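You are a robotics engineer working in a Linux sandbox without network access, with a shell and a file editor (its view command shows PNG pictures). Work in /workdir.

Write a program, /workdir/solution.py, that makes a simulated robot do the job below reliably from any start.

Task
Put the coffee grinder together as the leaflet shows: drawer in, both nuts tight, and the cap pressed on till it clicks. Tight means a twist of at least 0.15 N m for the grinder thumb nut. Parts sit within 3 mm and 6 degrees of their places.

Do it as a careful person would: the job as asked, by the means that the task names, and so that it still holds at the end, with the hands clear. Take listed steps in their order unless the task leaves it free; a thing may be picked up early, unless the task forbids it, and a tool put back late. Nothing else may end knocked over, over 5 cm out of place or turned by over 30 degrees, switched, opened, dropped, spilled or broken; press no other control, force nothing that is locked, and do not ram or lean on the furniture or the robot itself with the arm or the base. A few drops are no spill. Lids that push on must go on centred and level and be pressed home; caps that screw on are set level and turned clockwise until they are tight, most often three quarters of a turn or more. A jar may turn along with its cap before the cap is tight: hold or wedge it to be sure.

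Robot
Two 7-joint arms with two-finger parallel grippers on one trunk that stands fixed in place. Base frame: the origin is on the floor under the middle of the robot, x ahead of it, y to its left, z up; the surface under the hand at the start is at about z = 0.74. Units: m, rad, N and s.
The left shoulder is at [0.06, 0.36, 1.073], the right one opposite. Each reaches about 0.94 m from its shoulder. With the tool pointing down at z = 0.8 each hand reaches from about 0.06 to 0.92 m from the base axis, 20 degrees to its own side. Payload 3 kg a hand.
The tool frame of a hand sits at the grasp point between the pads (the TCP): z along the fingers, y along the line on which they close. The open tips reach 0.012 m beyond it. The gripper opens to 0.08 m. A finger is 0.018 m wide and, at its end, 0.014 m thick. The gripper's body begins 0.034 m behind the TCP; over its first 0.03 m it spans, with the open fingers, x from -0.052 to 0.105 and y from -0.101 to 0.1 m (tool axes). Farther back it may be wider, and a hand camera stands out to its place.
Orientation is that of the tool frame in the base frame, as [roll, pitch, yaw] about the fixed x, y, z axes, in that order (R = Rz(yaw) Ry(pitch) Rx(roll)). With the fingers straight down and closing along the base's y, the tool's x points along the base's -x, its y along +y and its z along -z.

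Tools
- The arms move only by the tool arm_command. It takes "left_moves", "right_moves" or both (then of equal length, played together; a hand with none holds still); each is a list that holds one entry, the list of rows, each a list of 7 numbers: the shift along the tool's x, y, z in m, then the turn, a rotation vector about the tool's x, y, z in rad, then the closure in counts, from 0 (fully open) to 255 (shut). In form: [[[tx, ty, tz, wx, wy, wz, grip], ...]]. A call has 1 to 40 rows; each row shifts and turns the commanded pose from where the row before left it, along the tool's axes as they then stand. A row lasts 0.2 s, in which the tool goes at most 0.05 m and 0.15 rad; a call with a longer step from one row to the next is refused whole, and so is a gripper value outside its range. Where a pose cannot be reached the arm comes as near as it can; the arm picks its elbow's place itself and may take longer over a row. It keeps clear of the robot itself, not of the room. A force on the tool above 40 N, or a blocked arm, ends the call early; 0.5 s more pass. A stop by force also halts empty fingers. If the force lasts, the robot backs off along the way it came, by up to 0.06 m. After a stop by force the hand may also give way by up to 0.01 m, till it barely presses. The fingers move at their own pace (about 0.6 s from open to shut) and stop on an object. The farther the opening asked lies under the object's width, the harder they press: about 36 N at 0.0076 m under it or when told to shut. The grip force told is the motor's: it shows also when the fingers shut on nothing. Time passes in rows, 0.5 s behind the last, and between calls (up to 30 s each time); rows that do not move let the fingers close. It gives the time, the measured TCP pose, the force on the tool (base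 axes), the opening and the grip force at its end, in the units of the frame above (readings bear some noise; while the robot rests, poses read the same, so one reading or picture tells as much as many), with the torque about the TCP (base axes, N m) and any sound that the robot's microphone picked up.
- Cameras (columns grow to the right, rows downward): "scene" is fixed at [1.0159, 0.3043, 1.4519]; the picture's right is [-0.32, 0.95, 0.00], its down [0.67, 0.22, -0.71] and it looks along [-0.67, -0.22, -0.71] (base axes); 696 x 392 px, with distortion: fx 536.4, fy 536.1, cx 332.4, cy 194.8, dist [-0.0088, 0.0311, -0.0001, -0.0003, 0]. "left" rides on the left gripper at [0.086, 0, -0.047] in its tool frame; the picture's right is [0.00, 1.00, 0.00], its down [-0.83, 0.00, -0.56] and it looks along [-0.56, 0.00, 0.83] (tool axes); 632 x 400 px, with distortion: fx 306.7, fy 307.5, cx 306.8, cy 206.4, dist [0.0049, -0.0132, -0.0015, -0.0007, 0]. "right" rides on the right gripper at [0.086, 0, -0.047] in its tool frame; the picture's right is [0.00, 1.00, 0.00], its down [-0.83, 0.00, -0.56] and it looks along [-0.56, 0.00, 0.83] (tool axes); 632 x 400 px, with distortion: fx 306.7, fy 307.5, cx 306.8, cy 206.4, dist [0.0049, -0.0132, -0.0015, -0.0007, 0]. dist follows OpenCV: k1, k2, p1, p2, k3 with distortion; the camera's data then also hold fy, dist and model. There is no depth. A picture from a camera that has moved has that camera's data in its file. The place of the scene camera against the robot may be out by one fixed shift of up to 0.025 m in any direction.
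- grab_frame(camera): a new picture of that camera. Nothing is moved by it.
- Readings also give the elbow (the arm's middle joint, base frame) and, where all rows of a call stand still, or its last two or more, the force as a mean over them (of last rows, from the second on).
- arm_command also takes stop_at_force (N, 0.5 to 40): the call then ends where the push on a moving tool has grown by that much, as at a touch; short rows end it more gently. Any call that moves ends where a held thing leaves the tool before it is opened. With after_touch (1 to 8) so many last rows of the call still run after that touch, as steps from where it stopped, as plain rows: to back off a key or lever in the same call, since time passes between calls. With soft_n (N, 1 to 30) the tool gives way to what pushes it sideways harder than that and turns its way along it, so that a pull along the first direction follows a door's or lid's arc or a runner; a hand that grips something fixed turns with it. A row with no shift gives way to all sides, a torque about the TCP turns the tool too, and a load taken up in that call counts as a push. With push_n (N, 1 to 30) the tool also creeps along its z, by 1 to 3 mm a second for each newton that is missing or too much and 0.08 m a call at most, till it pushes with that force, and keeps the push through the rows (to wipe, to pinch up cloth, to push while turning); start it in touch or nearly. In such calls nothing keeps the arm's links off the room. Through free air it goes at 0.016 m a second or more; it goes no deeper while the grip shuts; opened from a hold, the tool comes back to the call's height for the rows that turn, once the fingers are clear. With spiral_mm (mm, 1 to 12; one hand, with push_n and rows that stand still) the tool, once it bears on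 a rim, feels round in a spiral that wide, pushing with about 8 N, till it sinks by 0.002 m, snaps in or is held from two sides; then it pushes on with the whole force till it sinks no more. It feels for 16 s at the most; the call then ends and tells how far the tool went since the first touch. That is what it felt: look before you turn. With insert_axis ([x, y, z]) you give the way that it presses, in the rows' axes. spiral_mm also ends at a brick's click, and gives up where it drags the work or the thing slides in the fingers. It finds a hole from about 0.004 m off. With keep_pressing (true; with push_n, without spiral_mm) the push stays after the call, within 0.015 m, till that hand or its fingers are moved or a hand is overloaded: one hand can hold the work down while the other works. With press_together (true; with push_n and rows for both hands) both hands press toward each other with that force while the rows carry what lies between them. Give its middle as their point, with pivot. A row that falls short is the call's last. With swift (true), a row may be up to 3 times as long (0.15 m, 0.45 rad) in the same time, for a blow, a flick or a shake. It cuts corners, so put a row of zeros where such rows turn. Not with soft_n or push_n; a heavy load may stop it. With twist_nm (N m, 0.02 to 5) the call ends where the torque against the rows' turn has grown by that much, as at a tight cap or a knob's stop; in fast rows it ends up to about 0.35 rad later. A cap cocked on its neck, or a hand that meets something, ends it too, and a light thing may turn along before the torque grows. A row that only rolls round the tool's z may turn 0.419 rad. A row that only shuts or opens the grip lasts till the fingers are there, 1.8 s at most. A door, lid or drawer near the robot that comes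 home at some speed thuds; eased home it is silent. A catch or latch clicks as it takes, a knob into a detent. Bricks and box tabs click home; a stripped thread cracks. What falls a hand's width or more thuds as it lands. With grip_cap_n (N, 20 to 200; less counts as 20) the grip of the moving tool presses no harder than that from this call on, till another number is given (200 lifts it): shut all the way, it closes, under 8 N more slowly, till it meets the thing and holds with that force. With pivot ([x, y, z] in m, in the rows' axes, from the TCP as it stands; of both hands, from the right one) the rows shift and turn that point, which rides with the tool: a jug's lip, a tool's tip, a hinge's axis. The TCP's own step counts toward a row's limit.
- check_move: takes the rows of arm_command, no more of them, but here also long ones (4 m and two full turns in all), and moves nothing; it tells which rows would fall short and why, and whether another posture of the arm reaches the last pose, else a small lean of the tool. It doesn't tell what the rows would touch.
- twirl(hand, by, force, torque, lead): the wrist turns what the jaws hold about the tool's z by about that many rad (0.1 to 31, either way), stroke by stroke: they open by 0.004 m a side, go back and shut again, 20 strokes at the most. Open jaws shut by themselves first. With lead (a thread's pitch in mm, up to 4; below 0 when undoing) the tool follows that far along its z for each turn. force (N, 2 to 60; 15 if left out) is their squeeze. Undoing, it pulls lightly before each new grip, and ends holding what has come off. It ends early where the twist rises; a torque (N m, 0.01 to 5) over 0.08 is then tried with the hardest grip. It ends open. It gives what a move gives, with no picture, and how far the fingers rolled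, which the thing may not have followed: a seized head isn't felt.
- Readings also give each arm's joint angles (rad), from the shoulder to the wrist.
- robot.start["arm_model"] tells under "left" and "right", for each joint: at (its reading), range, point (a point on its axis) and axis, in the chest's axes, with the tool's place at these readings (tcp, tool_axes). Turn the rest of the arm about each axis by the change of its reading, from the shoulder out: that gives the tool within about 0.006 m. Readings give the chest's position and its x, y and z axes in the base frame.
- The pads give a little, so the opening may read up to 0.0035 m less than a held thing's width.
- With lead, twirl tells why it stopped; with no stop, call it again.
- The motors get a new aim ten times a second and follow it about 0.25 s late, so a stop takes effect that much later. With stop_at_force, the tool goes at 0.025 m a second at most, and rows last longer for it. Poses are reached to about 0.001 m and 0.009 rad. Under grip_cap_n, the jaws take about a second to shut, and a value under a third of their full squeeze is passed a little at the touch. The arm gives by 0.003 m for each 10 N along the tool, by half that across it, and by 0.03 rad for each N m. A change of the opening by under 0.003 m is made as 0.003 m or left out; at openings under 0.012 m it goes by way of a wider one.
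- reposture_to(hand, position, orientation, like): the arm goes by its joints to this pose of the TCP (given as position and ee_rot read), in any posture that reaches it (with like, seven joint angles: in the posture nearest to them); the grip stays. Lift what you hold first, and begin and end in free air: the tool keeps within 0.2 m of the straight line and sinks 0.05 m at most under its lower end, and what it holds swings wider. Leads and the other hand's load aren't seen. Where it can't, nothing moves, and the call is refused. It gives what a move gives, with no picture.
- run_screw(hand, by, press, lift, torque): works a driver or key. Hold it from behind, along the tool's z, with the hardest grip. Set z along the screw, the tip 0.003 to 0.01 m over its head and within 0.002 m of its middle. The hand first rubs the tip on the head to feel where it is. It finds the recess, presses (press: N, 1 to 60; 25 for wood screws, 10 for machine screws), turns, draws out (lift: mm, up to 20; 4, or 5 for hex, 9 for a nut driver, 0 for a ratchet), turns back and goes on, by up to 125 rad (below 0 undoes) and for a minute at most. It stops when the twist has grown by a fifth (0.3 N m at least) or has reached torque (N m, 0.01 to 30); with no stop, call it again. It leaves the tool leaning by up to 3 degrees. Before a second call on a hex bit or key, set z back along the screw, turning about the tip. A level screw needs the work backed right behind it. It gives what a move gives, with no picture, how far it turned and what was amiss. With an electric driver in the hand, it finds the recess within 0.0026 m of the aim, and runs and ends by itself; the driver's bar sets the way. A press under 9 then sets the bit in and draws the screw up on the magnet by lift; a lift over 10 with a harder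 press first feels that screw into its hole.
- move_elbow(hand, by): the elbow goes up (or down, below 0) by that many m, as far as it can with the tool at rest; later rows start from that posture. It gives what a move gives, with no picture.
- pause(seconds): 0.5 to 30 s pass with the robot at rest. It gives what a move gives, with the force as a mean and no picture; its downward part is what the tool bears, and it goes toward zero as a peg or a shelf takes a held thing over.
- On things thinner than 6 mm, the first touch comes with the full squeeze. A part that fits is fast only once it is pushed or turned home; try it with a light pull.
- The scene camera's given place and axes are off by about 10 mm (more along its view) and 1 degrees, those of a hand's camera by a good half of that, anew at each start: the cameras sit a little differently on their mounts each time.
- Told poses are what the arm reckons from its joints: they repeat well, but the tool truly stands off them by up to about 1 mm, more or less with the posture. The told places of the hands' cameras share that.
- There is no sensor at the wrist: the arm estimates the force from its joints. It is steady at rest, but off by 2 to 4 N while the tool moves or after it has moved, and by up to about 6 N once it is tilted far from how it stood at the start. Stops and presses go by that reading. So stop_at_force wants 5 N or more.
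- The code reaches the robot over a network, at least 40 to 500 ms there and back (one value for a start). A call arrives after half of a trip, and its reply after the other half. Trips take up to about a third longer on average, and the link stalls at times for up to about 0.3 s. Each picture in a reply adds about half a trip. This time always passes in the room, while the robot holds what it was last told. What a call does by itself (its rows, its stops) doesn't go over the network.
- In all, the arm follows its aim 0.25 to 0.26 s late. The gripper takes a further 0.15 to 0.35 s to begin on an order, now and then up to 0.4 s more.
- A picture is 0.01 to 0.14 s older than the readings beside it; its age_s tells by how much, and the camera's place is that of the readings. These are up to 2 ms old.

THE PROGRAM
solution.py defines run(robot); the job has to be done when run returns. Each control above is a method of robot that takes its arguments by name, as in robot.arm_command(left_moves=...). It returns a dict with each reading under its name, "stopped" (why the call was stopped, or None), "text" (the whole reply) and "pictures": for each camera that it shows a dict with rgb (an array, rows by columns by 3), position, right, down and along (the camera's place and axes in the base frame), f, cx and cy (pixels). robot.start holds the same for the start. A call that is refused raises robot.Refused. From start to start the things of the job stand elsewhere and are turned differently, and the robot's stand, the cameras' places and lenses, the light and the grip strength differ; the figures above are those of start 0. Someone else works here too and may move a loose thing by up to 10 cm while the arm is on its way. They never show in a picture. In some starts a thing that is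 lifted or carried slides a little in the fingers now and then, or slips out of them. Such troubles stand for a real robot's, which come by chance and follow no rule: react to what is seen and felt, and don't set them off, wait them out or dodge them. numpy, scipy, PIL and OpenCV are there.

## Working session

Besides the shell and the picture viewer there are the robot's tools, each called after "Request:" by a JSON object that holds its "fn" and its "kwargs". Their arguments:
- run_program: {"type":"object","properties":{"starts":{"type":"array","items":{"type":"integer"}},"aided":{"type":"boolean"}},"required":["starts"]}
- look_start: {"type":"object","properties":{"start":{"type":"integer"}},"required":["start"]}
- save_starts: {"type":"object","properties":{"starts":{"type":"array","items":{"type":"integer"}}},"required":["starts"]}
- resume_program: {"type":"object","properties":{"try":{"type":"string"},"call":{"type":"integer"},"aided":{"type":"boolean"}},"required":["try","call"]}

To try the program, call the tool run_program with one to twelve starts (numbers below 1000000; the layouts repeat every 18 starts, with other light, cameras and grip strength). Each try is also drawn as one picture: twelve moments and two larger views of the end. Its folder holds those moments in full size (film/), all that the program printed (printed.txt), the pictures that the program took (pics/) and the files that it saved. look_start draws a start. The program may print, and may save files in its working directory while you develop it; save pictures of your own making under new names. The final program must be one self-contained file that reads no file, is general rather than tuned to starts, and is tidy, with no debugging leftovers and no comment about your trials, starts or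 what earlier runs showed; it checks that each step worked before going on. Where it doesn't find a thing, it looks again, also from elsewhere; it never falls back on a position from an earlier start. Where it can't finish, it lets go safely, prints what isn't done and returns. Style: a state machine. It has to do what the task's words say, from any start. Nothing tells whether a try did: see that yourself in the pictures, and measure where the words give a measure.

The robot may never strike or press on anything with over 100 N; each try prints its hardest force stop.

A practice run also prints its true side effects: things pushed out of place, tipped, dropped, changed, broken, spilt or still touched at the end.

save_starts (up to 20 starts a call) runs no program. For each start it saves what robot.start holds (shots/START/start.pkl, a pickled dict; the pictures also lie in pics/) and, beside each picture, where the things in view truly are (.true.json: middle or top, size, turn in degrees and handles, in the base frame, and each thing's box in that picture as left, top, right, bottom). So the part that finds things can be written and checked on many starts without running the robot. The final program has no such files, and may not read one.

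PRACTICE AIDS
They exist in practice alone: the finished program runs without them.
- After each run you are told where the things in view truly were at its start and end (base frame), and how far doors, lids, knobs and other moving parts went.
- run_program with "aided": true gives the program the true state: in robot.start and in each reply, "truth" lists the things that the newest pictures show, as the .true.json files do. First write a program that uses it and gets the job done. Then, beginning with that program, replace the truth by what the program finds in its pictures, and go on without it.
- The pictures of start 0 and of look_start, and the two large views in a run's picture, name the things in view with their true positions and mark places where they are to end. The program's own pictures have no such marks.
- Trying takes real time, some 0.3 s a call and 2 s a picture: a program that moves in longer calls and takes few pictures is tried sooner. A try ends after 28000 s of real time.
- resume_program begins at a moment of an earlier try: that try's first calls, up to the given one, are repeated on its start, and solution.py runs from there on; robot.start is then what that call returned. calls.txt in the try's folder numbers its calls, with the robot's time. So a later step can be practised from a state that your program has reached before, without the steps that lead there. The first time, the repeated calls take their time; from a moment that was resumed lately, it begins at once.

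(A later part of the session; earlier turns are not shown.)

View /workdir/runs/002_start1/pics/000_scene.png

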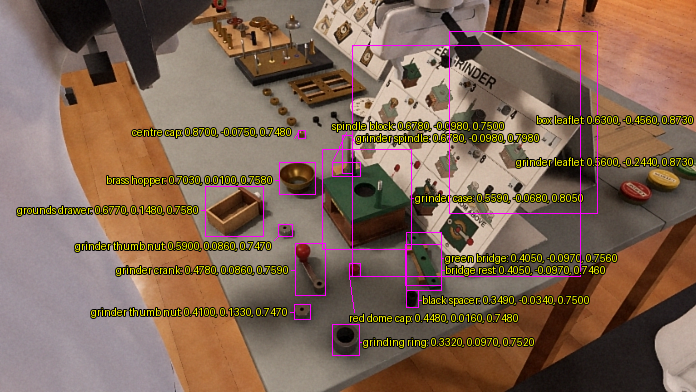

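```bash
cd /workdir; cat > tab.py <<'E'
import json,glob,pickle,numpy as np
from collections import defaultdict
T=defaultdict(list)
for s in range(18):
    d=pickle.load(open(f'shots/{s}/start.pkl','rb'))
    seen={}
    for c in ['scene','left','right']:
        for t in json.load(open(f'shots/{s}/pics/000_{c}.true.json'))['things']:
            seen[(t['name'],tuple(t['centre']))]=t
    print(s,d['left_position'],d['right_position'],np.round(d['pictures']['scene']['position'],2),d['pictures']['scene']['rgb'].shape,d['pictures']['left']['rgb'].shape,d['pictures']['left']['f'],d['pictures']['right']['f'],d['chest position'])
    for (n,c),t in seen.items(): T[n].append((s,t))
for n,l in T.items():
    print(n)
    for s,t in l: print('   ',s,t['centre'],t['size'],t['yaw'],t['tilt'],t['foot_top_z'],{k:v for k,v in t.items() if k not in('name','centre','size','yaw','tilt','foot_top_z','box')} or '')
E
python3 tab.py; python3 -c "import cv2,scipy,numpy;print(cv2.__version__,scipy.__version__,numpy.__version__)"; python3 -c "import torch" ; python3 -c "import sklearn"; python3 -c "import matplotlib"; which gcc g++
```

```text
0 [0.6469, 0.2592, 1.0877] [0.5145, -0.2279, 1.0438] [1.02 0.3  1.45] (392, 696, 3) (400, 632, 3) 306.7 306.7 [-0.0, -0.0, 1.0728]
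1 [0.622, 0.3002, 1.0842] [0.5764, -0.1807, 1.0262] [-0.02  0.29  1.41] (392, 696, 3) (400, 632, 3) 306.7 306.7 [-0.0001, -0.0002, 1.0731]
2 [0.4085, 0.353, 1.0357] [0.4091, -0.0338, 1.0481] [0.7  0.38 1.67] (392, 696, 3) (400, 632, 3) 306.7 306.7 [0.0003, -0.0001, 1.073]
3 [0.5672, 0.1542, 1.0953] [0.5425, -0.316, 1.1029] [0.8  0.17 1.68] (392, 696, 3) (400, 632, 3) 306.7 306.7 [0.0, -0.0001, 1.073]
4 [0.4797, 0.2948, 1.0702] [0.6134, -0.1433, 1.0475] [0.8  0.28 1.65] (392, 696, 3) (400, 632, 3) 306.7 306.7 [0.0001, 0.0, 1.0731]
5 [0.5024, 0.231, 1.0392] [0.6258, -0.2678, 1.0472] [0.65 0.24 1.73] (392, 696, 3) (400, 632, 3) 306.7 306.7 [-0.0001, -0.0001, 1.0731]
6 [0.5554, 0.1267, 1.0334] [0.5328, -0.2887, 1.1163] [0.99 0.24 1.59] (392, 696, 3) (400, 632, 3) 306.7 306.7 [-0.0001, 0.0001, 1.0728]
7 [0.5979, 0.2379, 1.0287] [0.4713, -0.2506, 1.0784] [0.75 0.19 1.63] (392, 696, 3) (400, 632, 3) 306.7 306.7 [0.0002, -0.0, 1.0728]
8 [0.4743, 0.3369, 1.0582] [0.6259, -0.1946, 1.0472] [0.67 0.31 1.74] (392, 696, 3) (400, 632, 3) 306.7 306.7 [0.0, -0.0001, 1.073]
9 [0.5875, 0.2739, 1.0294] [0.6542, -0.1843, 1.1209] [0.81 0.24 1.69] (392, 696, 3) (400, 632, 3) 306.7 306.7 [-0.0001, -0.0002, 1.0729]
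10 [0.6145, 0.1895, 1.0266] [0.4754, -0.2934, 1.0928] [0.7  0.12 1.69] (392, 696, 3) (400, 632, 3) 306.7 306.7 [0.0002, 0.0001, 1.0731]
11 [0.5468, 0.3241, 1.0753] [0.6487, -0.1853, 1.053] [0.8  0.37 1.74] (392, 696, 3) (400, 632, 3) 306.7 306.7 [0.0002, 0.0002, 1.073]
12 [0.4963, 0.2551, 1.0626] [0.5564, -0.2045, 1.0751] [0.78 0.18 1.68] (392, 696, 3) (400, 632, 3) 306.7 306.7 [-0.0, 0.0, 1.0729]
13 [0.5607, 0.25, 1.0445] [0.5944, -0.2808, 1.096] [0.53 0.19 1.68] (392, 696, 3) (400, 632, 3) 306.7 306.7 [-0.0, -0.0001, 1.0731]
14 [0.5271, 0.1599, 1.0661] [0.4952, -0.1678, 1.0365] [1.29 0.55 1.53] (392, 696, 3) (400, 632, 3) 306.7 306.7 [-0.0001, 0.0001, 1.073]
15 [0.4778, 0.2773, 1.0889] [0.582, -0.2026, 1.0459] [0.84 0.26 1.67] (392, 696, 3) (400, 632, 3) 306.7 306.7 [-0.0002, -0.0, 1.0729]
16 [0.4816, 0.2042, 1.0244] [0.5802, -0.2065, 1.0132] [0.66 0.2  1.71] (392, 696, 3) (400, 632, 3) 306.7 306.7 [0.0, 0.0002, 1.0729]
17 [0.5118, 0.1145, 1.0429] [0.4748, -0.3934, 1.0526] [0.71 0.18 1.65] (392, 696, 3) (400, 632, 3) 306.7 306.7 [-0.0003, 0.0001, 1.0729]
grinder case
    0 [0.513, -0.052, 0.805] [0.128, 0.124, 0.131] -90.0 0 [0.74, 0.871] 
    1 [0.559, -0.068, 0.805] [0.128, 0.124, 0.131] 178.0 0 [0.74, 0.871] 
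    2 [0.515, -0.011, 0.805] [0.128, 0.124, 0.131] 176.0 0 [0.74, 0.871] 
    3 [0.599, -0.109, 0.805] [0.128, 0.124, 0.131] -7.0 0 [0.74, 0.871] 
    4 [0.614, -0.002, 0.805] [0.128, 0.124, 0.131] 178.0 0 [0.74, 0.871] 
    5 [0.506, -0.089, 0.805] [0.128, 0.124, 0.131] 177.0 0 [0.74, 0.871] 
    6 [0.361, -0.126, 0.805] [0.128, 0.124, 0.131] -98.0 0 [0.74, 0.871] 
    7 [0.515, -0.103, 0.805] [0.128, 0.124, 0.131] -7.0 0 [0.74, 0.871] 
    8 [0.5, 0.017, 0.805] [0.128, 0.124, 0.131] -173.0 0 [0.74, 0.871] 
    9 [0.613, 0.029, 0.805] [0.128, 0.124, 0.131] -94.0 0 [0.74, 0.871] 
    10 [0.765, -0.032, 0.805] [0.128, 0.124, 0.131] 108.0 0 [0.74, 0.871] 
    11 [0.552, -0.024, 0.805] [0.128, 0.124, 0.131] 100.0 0 [0.74, 0.871] 
    12 [0.565, -0.062, 0.805] [0.128, 0.124, 0.131] -9.0 0 [0.74, 0.871] 
    13 [0.556, -0.099, 0.805] [0.128, 0.124, 0.131] 173.0 0 [0.74, 0.871] 
    14 [0.499, -0.061, 0.805] [0.128, 0.124, 0.131] -178.0 0 [0.74, 0.871] 
    15 [0.562, -0.02, 0.805] [0.128, 0.124, 0.131] -177.0 0 [0.74, 0.871] 
    16 [0.514, -0.064, 0.805] [0.128, 0.124, 0.131] -174.0 0 [0.74, 0.871] 
    17 [0.736, -0.054, 0.805] [0.128, 0.124, 0.131] -57.0 0 [0.74, 0.871] 
grounds drawer
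    0 [0.476, 0.104, 0.758] [0.066, 0.108, 0.036] -127.0 0 [0.74, 0.776] 
    1 [0.677, 0.148, 0.758] [0.066, 0.108, 0.036] 20.0 0 [0.74, 0.776] 
    2 [0.551, 0.136, 0.758] [0.066, 0.108, 0.036] 44.0 0 [0.74, 0.776] 
    3 [0.596, 0.029, 0.758] [0.066, 0.108, 0.036] -77.0 0 [0.74, 0.776] 
    4 [0.583, 0.205, 0.758] [0.066, 0.108, 0.036] -108.0 0 [0.74, 0.776] 
    5 [0.598, 0.102, 0.758] [0.066, 0.108, 0.036] -126.0 0 [0.74, 0.776] 
    6 [0.659, -0.035, 0.758] [0.066, 0.108, 0.036] 23.0 0 [0.74, 0.776] 
    7 [0.554, 0.115, 0.758] [0.066, 0.108, 0.036] -12.0 0 [0.74, 0.776] 
    8 [0.367, 0.209, 0.758] [0.066, 0.108, 0.036] -101.0 0 [0.74, 0.776] 
    9 [0.488, 0.102, 0.758] [0.066, 0.108, 0.036] -179.0 0 [0.74, 0.776] 
    10 [0.477, -0.047, 0.758] [0.066, 0.108, 0.036] -65.0 0 [0.74, 0.776] 
    11 [0.755, 0.091, 0.758] [0.066, 0.108, 0.036] 179.0 0 [0.74, 0.776] 
    12 [0.687, 0.094, 0.758] [0.066, 0.108, 0.036] 155.0 0 [0.74, 0.776] 
    13 [0.61, 0.071, 0.758] [0.066, 0.108, 0.036] -68.0 0 [0.74, 0.776] 
    14 [0.482, 0.178, 0.758] [0.066, 0.108, 0.036] 103.0 0 [0.74, 0.776] 
    15 [0.623, 0.109, 0.758] [0.066, 0.108, 0.036] 72.0 0 [0.74, 0.776] 
    16 [0.458, 0.111, 0.758] [0.066, 0.108, 0.036] 72.0 0 [0.74, 0.776] 
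    17 [0.445, -0.001, 0.758] [0.066, 0.108, 0.036] 12.0 0 [0.74, 0.776] 
grinding ring
    0 [0.33, -0.009, 0.752] [0.04, 0.04, 0.024] -113.0 0 [0.74, 0.764] 
    1 [0.332, 0.097, 0.752] [0.04, 0.04, 0.024] 66.0 0 [0.74, 0.764] 
    2 [0.291, 0.16, 0.752] [0.04, 0.04, 0.024] 0.0 0 [0.74, 0.764] 
    3 [0.428, 0.095, 0.752] [0.04, 0.04, 0.024] -79.0 0 [0.74, 0.764] 
    4 [0.474, 0.137, 0.752] [0.04, 0.04, 0.024] 3.0 0 [0.74, 0.764] 
    5 [0.347, 0.094, 0.752] [0.04, 0.04, 0.024] 163.0 0 [0.74, 0.764] 
    6 [0.382, -0.006, 0.752] [0.04, 0.04, 0.024] 93.0 0 [0.74, 0.764] 
    7 [0.36, 0.109, 0.752] [0.04, 0.04, 0.024] -123.0 0 [0.74, 0.764] 
    8 [0.256, 0.237, 0.752] [0.04, 0.04, 0.024] 58.0 0 [0.74, 0.764] 
    9 [0.338, 0.073, 0.752] [0.04, 0.04, 0.024] 54.0 0 [0.74, 0.764] 
    10 [0.558, -0.199, 0.752] [0.04, 0.04, 0.024] 111.0 0 [0.74, 0.764] 
    11 [0.559, 0.155, 0.752] [0.04, 0.04, 0.024] -66.0 0 [0.74, 0.764] 
    12 [0.315, 0.116, 0.752] [0.04, 0.04, 0.024] 104.0 0 [0.74, 0.764] 
    13 [0.717, 0.07, 0.752] [0.04, 0.04, 0.024] 105.0 0 [0.74, 0.764] 
    14 [0.349, 0.027, 0.752] [0.04, 0.04, 0.024] -98.0 0 [0.74, 0.764] 
    15 [0.34, 0.124, 0.752] [0.04, 0.04, 0.024] -25.0 0 [0.74, 0.764] 
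    16 [0.339, 0.054, 0.752] [0.04, 0.04, 0.024] -104.0 0 [0.74, 0.764] 
    17 [0.554, -0.121, 0.752] [0.04, 0.04, 0.024] -2.0 0 [0.74, 0.764] 
grinder spindle
    0 [0.632, -0.095, 0.798] [0.026, 0.026, 0.104] 180.0 0 [0.746, 0.85] 
    1 [0.678, -0.098, 0.798] [0.026, 0.026, 0.104] 174.0 0 [0.746, 0.85] 
    2 [0.636, -0.048, 0.798] [0.026, 0.026, 0.104] -167.0 0 [0.746, 0.85] 
    3 [0.768, -0.168, 0.798] [0.026, 0.026, 0.104] 179.0 0 [0.746, 0.85] 
    4 [0.727, -0.002, 0.798] [0.026, 0.026, 0.104] -178.0 0 [0.746, 0.85] 
    5 [0.636, -0.107, 0.798] [0.026, 0.026, 0.104] 176.0 0 [0.746, 0.85] 
    6 [0.599, -0.201, 0.798] [0.026, 0.026, 0.104] -154.0 0 [0.746, 0.85] 
    7 [0.643, -0.136, 0.798] [0.026, 0.026, 0.104] -174.0 0 [0.746, 0.85] 
    8 [0.657, -0.018, 0.798] [0.026, 0.026, 0.104] 177.0 0 [0.746, 0.85] 
    9 [0.729, -0.097, 0.798] [0.026, 0.026, 0.104] -171.0 0 [0.746, 0.85] 
    10 [0.647, -0.211, 0.798] [0.026, 0.026, 0.104] -151.0 0 [0.746, 0.85] 
    11 [0.727, -0.045, 0.798] [0.026, 0.026, 0.104] 152.0 0 [0.746, 0.85] 
    12 [0.682, -0.145, 0.798] [0.026, 0.026, 0.104] 180.0 0 [0.746, 0.85] 
    13 [0.717, -0.153, 0.798] [0.026, 0.026, 0.104] 179.0 0 [0.746, 0.85] 
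    14 [0.609, -0.073, 0.798] [0.026, 0.026, 0.104] -179.0 0 [0.746, 0.85] 
    15 [0.704, -0.089, 0.798] [0.026, 0.026, 0.104] -179.0 0 [0.746, 0.85] 
    16 [0.64, -0.093, 0.798] [0.026, 0.026, 0.104] -172.0 0 [0.746, 0.85] 
    17 [0.689, -0.233, 0.798] [0.026, 0.026, 0.104] 168.0 0 [0.746, 0.85] 
brass hopper
    0 [0.654, 0.035, 0.758] [0.074, 0.072, 0.036] -9.0 0 [0.74, 0.776] 
    1 [0.703, 0.01, 0.758] [0.074, 0.072, 0.036] 125.0 0 [0.74, 0.776] 
    2 [0.742, 0.073, 0.758] [0.074, 0.072, 0.036] -145.0 0 [0.74, 0.776] 
    3 [0.782, 0.027, 0.758] [0.074, 0.072, 0.036] -172.0 0 [0.74, 0.776] 
    4 [0.748, 0.153, 0.758] [0.074, 0.072, 0.036] 50.0 0 [0.74, 0.776] 
    5 [0.751, -0.036, 0.758] [0.074, 0.072, 0.036] 10.0 0 [0.74, 0.776] 
    6 [0.753, -0.226, 0.758] [0.074, 0.072, 0.036] -103.0 0 [0.74, 0.776] 
    7 [0.665, -0.008, 0.758] [0.074, 0.072, 0.036] 107.0 0 [0.74, 0.776] 
    8 [0.718, 0.085, 0.758] [0.074, 0.072, 0.036] -120.0 0 [0.74, 0.776] 
    9 [0.862, 0.026, 0.758] [0.074, 0.072, 0.036] 37.0 0 [0.74, 0.776] 
    10 [0.789, -0.19, 0.758] [0.074, 0.072, 0.036] 161.0 0 [0.74, 0.776] 
    11 [0.855, 0.065, 0.758] [0.074, 0.072, 0.036] 122.0 0 [0.74, 0.776] 
    12 [0.747, -0.028, 0.758] [0.074, 0.072, 0.036] 8.0 0 [0.74, 0.776] 
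    13 [0.747, -0.034, 0.758] [0.074, 0.072, 0.036] 84.0 0 [0.74, 0.776] 
    14 [0.723, -0.054, 0.758] [0.074, 0.072, 0.036] -179.0 0 [0.74, 0.776] 
    15 [0.757, 0.086, 0.758] [0.074, 0.072, 0.036] -125.0 0 [0.74, 0.776] 
    16 [0.773, -0.019, 0.758] [0.074, 0.072, 0.036] 9.0 0 [0.74, 0.776] 
    17 [0.793, -0.217, 0.758] [0.074, 0.072, 0.036] 165.0 0 [0.74, 0.776] 
green bridge
    0 [0.32, -0.092, 0.756] [0.124, 0.02, 0.008] -161.0 0 [0.752, 0.76] 
    1 [0.405, -0.097, 0.756] [0.124, 0.02, 0.008] 164.0 0 [0.752, 0.76] 
    2 [0.369, -0.05, 0.756] [0.124, 0.02, 0.008] 171.0 0 [0.752, 0.76] 
    3 [0.414, -0.195, 0.756] [0.124, 0.02, 0.008] -164.0 0 [0.752, 0.76] 
    4 [0.464, -0.043, 0.756] [0.124, 0.02, 0.008] 163.0 0 [0.752, 0.76] 
    5 [0.345, -0.135, 0.756] [0.124, 0.02, 0.008] 180.0 0 [0.752, 0.76] 
    6 [0.376, -0.24, 0.756] [0.124, 0.02, 0.008] -170.0 0 [0.752, 0.76] 
    7 [0.334, -0.12, 0.756] [0.124, 0.02, 0.008] -179.0 0 [0.752, 0.76] 
    8 [0.347, -0.055, 0.756] [0.124, 0.02, 0.008] -176.0 0 [0.752, 0.76] 
    9 [0.492, -0.094, 0.756] [0.124, 0.02, 0.008] 173.0 0 [0.752, 0.76] 
    10 [0.387, -0.233, 0.756] [0.124, 0.02, 0.008] -164.0 0 [0.752, 0.76] 
    11 [0.394, -0.084, 0.756] [0.124, 0.02, 0.008] 168.0 0 [0.752, 0.76] 
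    12 [0.375, -0.074, 0.756] [0.124, 0.02, 0.008] -159.0 0 [0.752, 0.76] 
    13 [0.365, -0.115, 0.756] [0.124, 0.02, 0.008] -158.0 0 [0.752, 0.76] 
    14 [0.327, -0.061, 0.756] [0.124, 0.02, 0.008] 164.0 0 [0.752, 0.76] 
    15 [0.411, -0.06, 0.756] [0.124, 0.02, 0.008] -175.0 0 [0.752, 0.76] 
    16 [0.328, -0.151, 0.756] [0.124, 0.02, 0.008] 180.0 0 [0.752, 0.76] 
    17 [0.424, -0.175, 0.756] [0.124, 0.02, 0.008] 170.0 0 [0.752, 0.76] 
black spacer
    0 [0.4, 0.01, 0.75] [0.018, 0.017, 0.02] 27.0 0 [0.74, 0.76] 
    1 [0.349, -0.034, 0.75] [0.018, 0.017, 0.02] -101.0 0 [0.74, 0.76] 
    2 [0.35, 0.22, 0.75] [0.018, 0.017, 0.02] 33.0 0 [0.74, 0.76] 
    3 [0.382, -0.056, 0.75] [0.018, 0.017, 0.02] 174.0 0 [0.74, 0.76] 
    4 [0.361, 0.157, 0.75] [0.018, 0.017, 0.02] -111.0 0 [0.74, 0.76] 
    5 [0.36, -0.044, 0.75] [0.018, 0.017, 0.02] -95.0 0 [0.74, 0.76] 
    6 [0.533, -0.063, 0.75] [0.018, 0.017, 0.02] -164.0 0 [0.74, 0.76] 
    7 [0.266, 0.018, 0.75] [0.018, 0.017, 0.02] 72.0 0 [0.74, 0.76] 
    8 [0.402, 0.058, 0.75] [0.018, 0.017, 0.02] -178.0 0 [0.74, 0.76] 
    9 [0.549, 0.182, 0.75] [0.018, 0.017, 0.02] 2.0 0 [0.74, 0.76] 
    10 [0.626, -0.104, 0.75] [0.018, 0.017, 0.02] 128.0 0 [0.74, 0.76] 
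    11 [0.399, 0.01, 0.75] [0.018, 0.017, 0.02] -145.0 0 [0.74, 0.76] 
    12 [0.549, 0.144, 0.75] [0.018, 0.017, 0.02] -171.0 0 [0.74, 0.76] 
    13 [0.32, -0.188, 0.75] [0.018, 0.017, 0.02] 51.0 0 [0.74, 0.76] 
    14 [0.638, 0.044, 0.75] [0.018, 0.017, 0.02] 1.0 0 [0.74, 0.76] 
    15 [0.299, -0.014, 0.75] [0.018, 0.017, 0.02] 143.0 0 [0.74, 0.76] 
    16 [0.552, 0.064, 0.75] [0.018, 0.017, 0.02] 169.0 0 [0.74, 0.76] 
    17 [0.453, -0.106, 0.75] [0.018, 0.017, 0.02] -104.0 0 [0.74, 0.76] 
grinder crank
    0 [0.643, 0.161, 0.759] [0.093, 0.027, 0.038] 29.0 0 [0.74, 0.778] 
    1 [0.478, 0.086, 0.759] [0.093, 0.027, 0.038] -2.0 0 [0.74, 0.778] 
    2 [0.39, 0.104, 0.759] [0.093, 0.027, 0.038] 12.0 0 [0.74, 0.778] 
    3 [0.448, -0.094, 0.759] [0.093, 0.027, 0.038] 80.0 0 [0.74, 0.778] 
    4 [0.429, 0.047, 0.759] [0.093, 0.027, 0.038] 46.0 0 [0.74, 0.778] 
    5 [0.294, -0.051, 0.759] [0.093, 0.027, 0.038] -49.0 0 [0.74, 0.778] 
    6 [0.521, -0.011, 0.759] [0.093, 0.027, 0.038] -1.0 0 [0.74, 0.778] 
    7 [0.683, 0.094, 0.759] [0.093, 0.027, 0.038] -40.0 0 [0.74, 0.778] 
    8 [0.317, 0.11, 0.759] [0.093, 0.027, 0.038] -34.0 0 [0.74, 0.778] 
    9 [0.748, 0.056, 0.759] [0.093, 0.027, 0.038] 42.0 0 [0.74, 0.778] 
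    10 [0.345, 0.021, 0.759] [0.093, 0.027, 0.038] 155.0 0 [0.74, 0.778] 
    11 [0.33, 0.107, 0.759] [0.093, 0.027, 0.038] 97.0 0 [0.74, 0.778] 
    12 [0.323, 0.018, 0.759] [0.093, 0.027, 0.038] -155.0 0 [0.74, 0.778] 
    13 [0.385, 0.074, 0.759] [0.093, 0.027, 0.038] -153.0 0 [0.74, 0.778] 
    14 [0.264, 0.045, 0.759] [0.093, 0.027, 0.038] -93.0 0 [0.74, 0.778] 
    15 [0.436, 0.113, 0.759] [0.093, 0.027, 0.038] -118.0 0 [0.74, 0.778] 
    16 [0.671, 0.047, 0.759] [0.093, 0.027, 0.038] -103.0 0 [0.74, 0.778] 
    17 [0.582, -0.227, 0.759] [0.093, 0.027, 0.038] 36.0 0 [0.74, 0.778] 
grinder thumb nut
    0 [0.439, 0.199, 0.747] [0.024, 0.024, 0.014] 69.0 0 [0.74, 0.754] 
    0 [0.38, 0.111, 0.747] [0.024, 0.024, 0.014] -43.0 0 [0.74, 0.754] 
    1 [0.41, 0.133, 0.747] [0.024, 0.024, 0.014] -128.0 0 [0.74, 0.754] 
    1 [0.59, 0.086, 0.747] [0.024, 0.024, 0.014] 25.0 0 [0.74, 0.754] 
    2 [0.435, 0.229, 0.747] [0.024, 0.024, 0.014] 161.0 0 [0.74, 0.754] 
    2 [0.376, 0.02, 0.747] [0.024, 0.024, 0.014] 154.0 0 [0.74, 0.754] 
    3 [0.605, -0.212, 0.747] [0.024, 0.024, 0.014] -13.0 0 [0.74, 0.754] 
    4 [0.742, 0.063, 0.747] [0.024, 0.024, 0.014] -10.0 0 [0.74, 0.754] 
    4 [0.565, 0.121, 0.747] [0.024, 0.024, 0.014] 170.0 0 [0.74, 0.754] 
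    5 [0.26, 0.126, 0.747] [0.024, 0.024, 0.014] 143.0 0 [0.74, 0.754] 
    5 [0.405, 0.003, 0.747] [0.024, 0.024, 0.014] -166.0 0 [0.74, 0.754] 
    6 [0.516, 0.032, 0.747] [0.024, 0.024, 0.014] -96.0 0 [0.74, 0.754] 
    6 [0.255, -0.336, 0.747] [0.024, 0.024, 0.014] 10.0 0 [0.74, 0.754] 
    7 [0.526, 0.014, 0.747] [0.024, 0.024, 0.014] -33.0 0 [0.74, 0.754] 
    7 [0.372, -0.037, 0.747] [0.024, 0.024, 0.014] -65.0 0 [0.74, 0.754] 
    8 [0.355, 0.036, 0.747] [0.024, 0.024, 0.014] 4.0 0 [0.74, 0.754] 
    8 [0.636, 0.108, 0.747] [0.024, 0.024, 0.014] -113.0 0 [0.74, 0.754] 
    9 [0.477, -0.034, 0.747] [0.024, 0.024, 0.014] 66.0 0 [0.74, 0.754] 
    9 [0.776, -0.022, 0.747] [0.024, 0.024, 0.014] 98.0 0 [0.74, 0.754] 
    10 [0.643, -0.029, 0.747] [0.024, 0.024, 0.014] 153.0 0 [0.74, 0.754] 
    10 [0.556, -0.134, 0.747] [0.024, 0.024, 0.014] 130.0 0 [0.74, 0.754] 
    11 [0.474, 0.168, 0.747] [0.024, 0.024, 0.014] 80.0 0 [0.74, 0.754] 
    11 [0.644, 0.134, 0.747] [0.024, 0.024, 0.014] 37.0 0 [0.74, 0.754] 
    12 [0.417, 0.037, 0.747] [0.024, 0.024, 0.014] 45.0 0 [0.74, 0.754] 
    12 [0.453, -0.149, 0.747] [0.024, 0.024, 0.014] 24.0 0 [0.74, 0.754] 
    13 [0.373, -0.02, 0.747] [0.024, 0.024, 0.014] 143.0 0 [0.74, 0.754] 
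    13 [0.437, -0.009, 0.747] [0.024, 0.024, 0.014] -100.0 0 [0.74, 0.754] 
    14 [0.521, 0.031, 0.747] [0.024, 0.024, 0.014] 2.0 0 [0.74, 0.754] 
    14 [0.371, 0.127, 0.747] [0.024, 0.024, 0.014] -164.0 0 [0.74, 0.754] 
    15 [0.348, 0.206, 0.747] [0.024, 0.024, 0.014] -59.0 0 [0.74, 0.754] 
    15 [0.38, 0.026, 0.747] [0.024, 0.024, 0.014] -102.0 0 [0.74, 0.754] 
    16 [0.364, -0.02, 0.747] [0.024, 0.024, 0.014] 175.0 0 [0.74, 0.754] 
    16 [0.297, 0.109, 0.747] [0.024, 0.024, 0.014] 59.0 0 [0.74, 0.754] 
    17 [0.328, -0.124, 0.747] [0.024, 0.024, 0.014] -176.0 0 [0.74, 0.754] 
    17 [0.526, -0.034, 0.747] [0.024, 0.024, 0.014] 107.0 0 [0.74, 0.754] 
red dome cap
    0 [0.349, 0.049, 0.748] [0.018, 0.018, 0.016] 176.0 0 [0.74, 0.756] 
    1 [0.448, 0.016, 0.748] [0.018, 0.018, 0.016] -6.0 0 [0.74, 0.756] 
    2 [0.411, 0.166, 0.748] [0.018, 0.018, 0.016] 105.0 0 [0.74, 0.756] 
    3 [0.698, -0.03, 0.748] [0.018, 0.018, 0.016] -159.0 0 [0.74, 0.756] 
    4 [0.418, 0.177, 0.748] [0.018, 0.018, 0.016] 153.0 0 [0.74, 0.756] 
    5 [0.502, 0.087, 0.748] [0.018, 0.018, 0.016] 19.0 0 [0.74, 0.756] 
    6 [0.574, -0.058, 0.748] [0.018, 0.018, 0.016] -96.0 0 [0.74, 0.756] 
    7 [0.352, 0.031, 0.748] [0.018, 0.018, 0.016] -95.0 0 [0.74, 0.756] 
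    8 [0.511, 0.15, 0.748] [0.018, 0.018, 0.016] 132.0 0 [0.74, 0.756] 
    9 [0.706, 0.125, 0.748] [0.018, 0.018, 0.016] -135.0 0 [0.74, 0.756] 
    10 [0.407, -0.169, 0.748] [0.018, 0.018, 0.016] -71.0 0 [0.74, 0.756] 
    11 [0.298, -0.186, 0.748] [0.018, 0.018, 0.016] 173.0 0 [0.74, 0.756] 
    12 [0.377, 0.123, 0.748] [0.018, 0.018, 0.016] -126.0 0 [0.74, 0.756] 
    13 [0.489, 0.075, 0.748] [0.018, 0.018, 0.016] 87.0 0 [0.74, 0.756] 
    14 [0.595, 0.051, 0.748] [0.018, 0.018, 0.016] 31.0 0 [0.74, 0.756] 
    15 [0.707, -0.002, 0.748] [0.018, 0.018, 0.016] 81.0 0 [0.74, 0.756] 
    16 [0.616, 0.024, 0.748] [0.018, 0.018, 0.016] -71.0 0 [0.74, 0.756] 
    17 [0.326, -0.17, 0.748] [0.018, 0.018, 0.016] -43.0 0 [0.74, 0.756] 
grinder leaflet
    0 [0.533, -0.242, 0.873] [0.42, 0.193, 0.265] -179.0 0 [0.74, 1.005] 
    1 [0.56, -0.244, 0.873] [0.42, 0.193, 0.265] 180.0 0 [0.74, 1.005] 
    2 [0.51, -0.194, 0.873] [0.42, 0.193, 0.265] 180.0 0 [0.74, 1.005] 
    3 [0.61, -0.344, 0.873] [0.42, 0.193, 0.265] 180.0 0 [0.74, 1.005] 
    4 [0.594, -0.19, 0.873] [0.42, 0.193, 0.265] 180.0 0 [0.74, 1.005] 
    5 [0.51, -0.293, 0.873] [0.42, 0.193, 0.265] -179.0 0 [0.74, 1.005] 
    6 [0.51, -0.394, 0.873] [0.42, 0.193, 0.265] 180.0 0 [0.74, 1.005] 
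    7 [0.514, -0.29, 0.873] [0.42, 0.193, 0.265] 179.0 0 [0.74, 1.005] 
    8 [0.517, -0.193, 0.873] [0.42, 0.193, 0.265] -179.0 0 [0.74, 1.005] 
    9 [0.61, -0.244, 0.873] [0.42, 0.193, 0.265] 180.0 0 [0.74, 1.005] 
    10 [0.56, -0.394, 0.873] [0.42, 0.193, 0.265] 180.0 0 [0.74, 1.005] 
    11 [0.597, -0.239, 0.873] [0.42, 0.193, 0.265] 179.0 0 [0.74, 1.005] 
    12 [0.56, -0.294, 0.873] [0.42, 0.193, 0.265] 180.0 0 [0.74, 1.005] 
    13 [0.593, -0.295, 0.873] [0.42, 0.193, 0.265] -180.0 0 [0.74, 1.005] 
    14 [0.51, -0.244, 0.873] [0.42, 0.193, 0.265] 180.0 0 [0.74, 1.005] 
    15 [0.56, -0.244, 0.873] [0.42, 0.193, 0.265] 180.0 0 [0.74, 1.005] 
    16 [0.516, -0.293, 0.873] [0.42, 0.193, 0.265] 179.0 0 [0.74, 1.005] 
    17 [0.543, -0.396, 0.873] [0.42, 0.193, 0.265] -180.0 0 [0.74, 1.005] 
box leaflet
    0 [0.58, -0.456, 0.873] [0.42, 0.193, 0.265] 0.0 0 [0.74, 1.005] 
    1 [0.63, -0.456, 0.873] [0.42, 0.193, 0.265] 0.0 0 [0.74, 1.005] 
    3 [0.68, -0.556, 0.873] [0.42, 0.193, 0.265] 0.0 0 [0.74, 1.005] 
    4 [0.68, -0.406, 0.873] [0.42, 0.193, 0.265] 0.0 0 [0.74, 1.005] 
    5 [0.58, -0.506, 0.873] [0.42, 0.193, 0.265] 0.0 0 [0.74, 1.005] 
    6 [0.58, -0.606, 0.873] [0.42, 0.193, 0.265] 0.0 0 [0.74, 1.005] 
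    7 [0.58, -0.506, 0.873] [0.42, 0.193, 0.265] 0.0 0 [0.74, 1.005] 
    8 [0.58, -0.406, 0.873] [0.42, 0.193, 0.265] 0.0 0 [0.74, 1.005] 
    9 [0.68, -0.456, 0.873] [0.42, 0.193, 0.265] 0.0 0 [0.74, 1.005] 
    10 [0.63, -0.606, 0.873] [0.42, 0.193, 0.265] 0.0 0 [0.74, 1.005] 
    11 [0.63, -0.456, 0.873] [0.42, 0.193, 0.265] 0.0 0 [0.74, 1.005] 
    12 [0.63, -0.506, 0.873] [0.42, 0.193, 0.265] 0.0 0 [0.74, 1.005] 
    13 [0.63, -0.506, 0.873] [0.42, 0.193, 0.265] 0.0 0 [0.74, 1.005] 
    14 [0.58, -0.456, 0.873] [0.42, 0.193, 0.265] 0.0 0 [0.74, 1.005] 
    15 [0.63, -0.456, 0.873] [0.42, 0.193, 0.265] 0.0 0 [0.74, 1.005] 
    16 [0.58, -0.506, 0.873] [0.42, 0.193, 0.265] 0.0 0 [0.74, 1.005] 
    17 [0.63, -0.606, 0.873] [0.42, 0.193, 0.265] 0.0 0 [0.74, 1.005] 
spindle block
    0 [0.632, -0.095, 0.75] [0.056, 0.056, 0.02] 180.0 0 [0.74, 0.76] 
    1 [0.678, -0.098, 0.75] [0.056, 0.056, 0.02] 174.0 0 [0.74, 0.76] 
    2 [0.636, -0.048, 0.75] [0.056, 0.056, 0.02] -167.0 0 [0.74, 0.76] 
    3 [0.768, -0.168, 0.75] [0.056, 0.056, 0.02] 179.0 0 [0.74, 0.76] 
    4 [0.727, -0.002, 0.75] [0.056, 0.056, 0.02] -178.0 0 [0.74, 0.76] 
    5 [0.636, -0.107, 0.75] [0.056, 0.056, 0.02] 176.0 0 [0.74, 0.76] 
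    6 [0.599, -0.201, 0.75] [0.056, 0.056, 0.02] -154.0 0 [0.74, 0.76] 
    7 [0.643, -0.136, 0.75] [0.056, 0.056, 0.02] -174.0 0 [0.74, 0.76] 
    8 [0.657, -0.018, 0.75] [0.056, 0.056, 0.02] 177.0 0 [0.74, 0.76] 
    9 [0.729, -0.097, 0.75] [0.056, 0.056, 0.02] -171.0 0 [0.74, 0.76] 
    10 [0.647, -0.211, 0.75] [0.056, 0.056, 0.02] -151.0 0 [0.74, 0.76] 
    11 [0.727, -0.045, 0.75] [0.056, 0.056, 0.02] 152.0 0 [0.74, 0.76] 
    12 [0.682, -0.145, 0.75] [0.056, 0.056, 0.02] 180.0 0 [0.74, 0.76] 
    13 [0.717, -0.153, 0.75] [0.056, 0.056, 0.02] 179.0 0 [0.74, 0.76] 
    14 [0.609, -0.073, 0.75] [0.056, 0.056, 0.02] -179.0 0 [0.74, 0.76] 
    15 [0.704, -0.089, 0.75] [0.056, 0.056, 0.02] -179.0 0 [0.74, 0.76] 
    16 [0.64, -0.093, 0.75] [0.056, 0.056, 0.02] -172.0 0 [0.74, 0.76] 
    17 [0.689, -0.233, 0.75] [0.056, 0.056, 0.02] 168.0 0 [0.74, 0.76] 
bridge rest
    0 [0.32, -0.092, 0.746] [0.078, 0.04, 0.012] -161.0 0 [0.74, 0.752] 
    1 [0.405, -0.097, 0.746] [0.078, 0.04, 0.012] 164.0 0 [0.74, 0.752] 
    2 [0.369, -0.05, 0.746] [0.078, 0.04, 0.012] 171.0 0 [0.74, 0.752] 
    3 [0.414, -0.195, 0.746] [0.078, 0.04, 0.012] -164.0 0 [0.74, 0.752] 
    4 [0.464, -0.043, 0.746] [0.078, 0.04, 0.012] 163.0 0 [0.74, 0.752] 
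    6 [0.376, -0.24, 0.746] [0.078, 0.04, 0.012] -170.0 0 [0.74, 0.752] 
    7 [0.334, -0.12, 0.746] [0.078, 0.04, 0.012] -179.0 0 [0.74, 0.752] 
    9 [0.492, -0.094, 0.746] [0.078, 0.04, 0.012] 173.0 0 [0.74, 0.752] 
    10 [0.387, -0.233, 0.746] [0.078, 0.04, 0.012] -164.0 0 [0.74, 0.752] 
    12 [0.375, -0.074, 0.746] [0.078, 0.04, 0.012] -159.0 0 [0.74, 0.752] 
    14 [0.327, -0.061, 0.746] [0.078, 0.04, 0.012] 164.0 0 [0.74, 0.752] 
    15 [0.411, -0.06, 0.746] [0.078, 0.04, 0.012] -175.0 0 [0.74, 0.752] 
    16 [0.328, -0.151, 0.746] [0.078, 0.04, 0.012] 180.0 0 [0.74, 0.752] 
    17 [0.424, -0.175, 0.746] [0.078, 0.04, 0.012] 170.0 0 [0.74, 0.752] 
enamel clock face
    0 [0.845, -0.275, 0.754] [0.096, 0.094, 0.017] 180.0 0 [0.746, 0.763] 
    5 [0.845, -0.325, 0.754] [0.096, 0.094, 0.017] 180.0 0 [0.746, 0.763] 
    8 [0.845, -0.225, 0.754] [0.096, 0.094, 0.017] 180.0 0 [0.746, 0.763] 
    11 [0.895, -0.275, 0.754] [0.096, 0.094, 0.017] 180.0 0 [0.746, 0.763] 
centre cap
    1 [0.87, -0.075, 0.748] [0.014, 0.014, 0.016] 180.0 0 [0.74, 0.756] 
    4 [0.92, -0.025, 0.748] [0.014, 0.014, 0.016] 180.0 0 [0.74, 0.756] 
    11 [0.87, -0.075, 0.748] [0.014, 0.014, 0.016] 180.0 0 [0.74, 0.756] 
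    14 [0.82, -0.075, 0.748] [0.014, 0.014, 0.016] 180.0 0 [0.74, 0.756] 
    15 [0.87, -0.075, 0.748] [0.014, 0.014, 0.016] 180.0 0 [0.74, 0.756] 
    16 [0.82, -0.125, 0.748] [0.014, 0.014, 0.016] 180.0 0 [0.74, 0.756] 
dial rest
    5 [0.845, -0.325, 0.746] [0.044, 0.07, 0.012] 180.0 0 [0.74, 0.752] 
    8 [0.845, -0.225, 0.746] [0.044, 0.07, 0.012] 180.0 0 [0.74, 0.752] 
4.12.0 1.16.1 2.3.5Traceback (most recent call last):
  File "<string>", line 1, in <module>
    import torch
ModuleNotFoundError: No module named 'torch'
Traceback (most recent call last):
  File "<string>", line 1, in <module>
    import sklearn
ModuleNotFoundError: No module named 'sklearn'
Traceback (most recent call last):
  File "<string>", line 1, in <module>
    import matplotlib
ModuleNotFoundError: No module named 'matplotlib'
which: no gcc in (/usr/local/sbin:/usr/local/bin:/usr/sbin:/usr/bin:/sbin:/bin)
which: no g++ in (/usr/local/sbin:/usr/local/bin:/usr/sbin:/usr/bin:/sbin:/bin)
```

```bash
cd /workdir; mkdir -p v; python3 -c "
import cv2,numpy as np
for k in range(3):
    ims=[cv2.resize(cv2.imread(f'shots/{s}/pics/000_scene.png'),(696,392)) for s in range(6*k,6*k+6)]
    cv2.imwrite(f'v/scenes{k}.png',np.vstack([np.hstack(ims[i:i+2]) for i in (0,2,4)]))
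"
```

```text
(no output)
```

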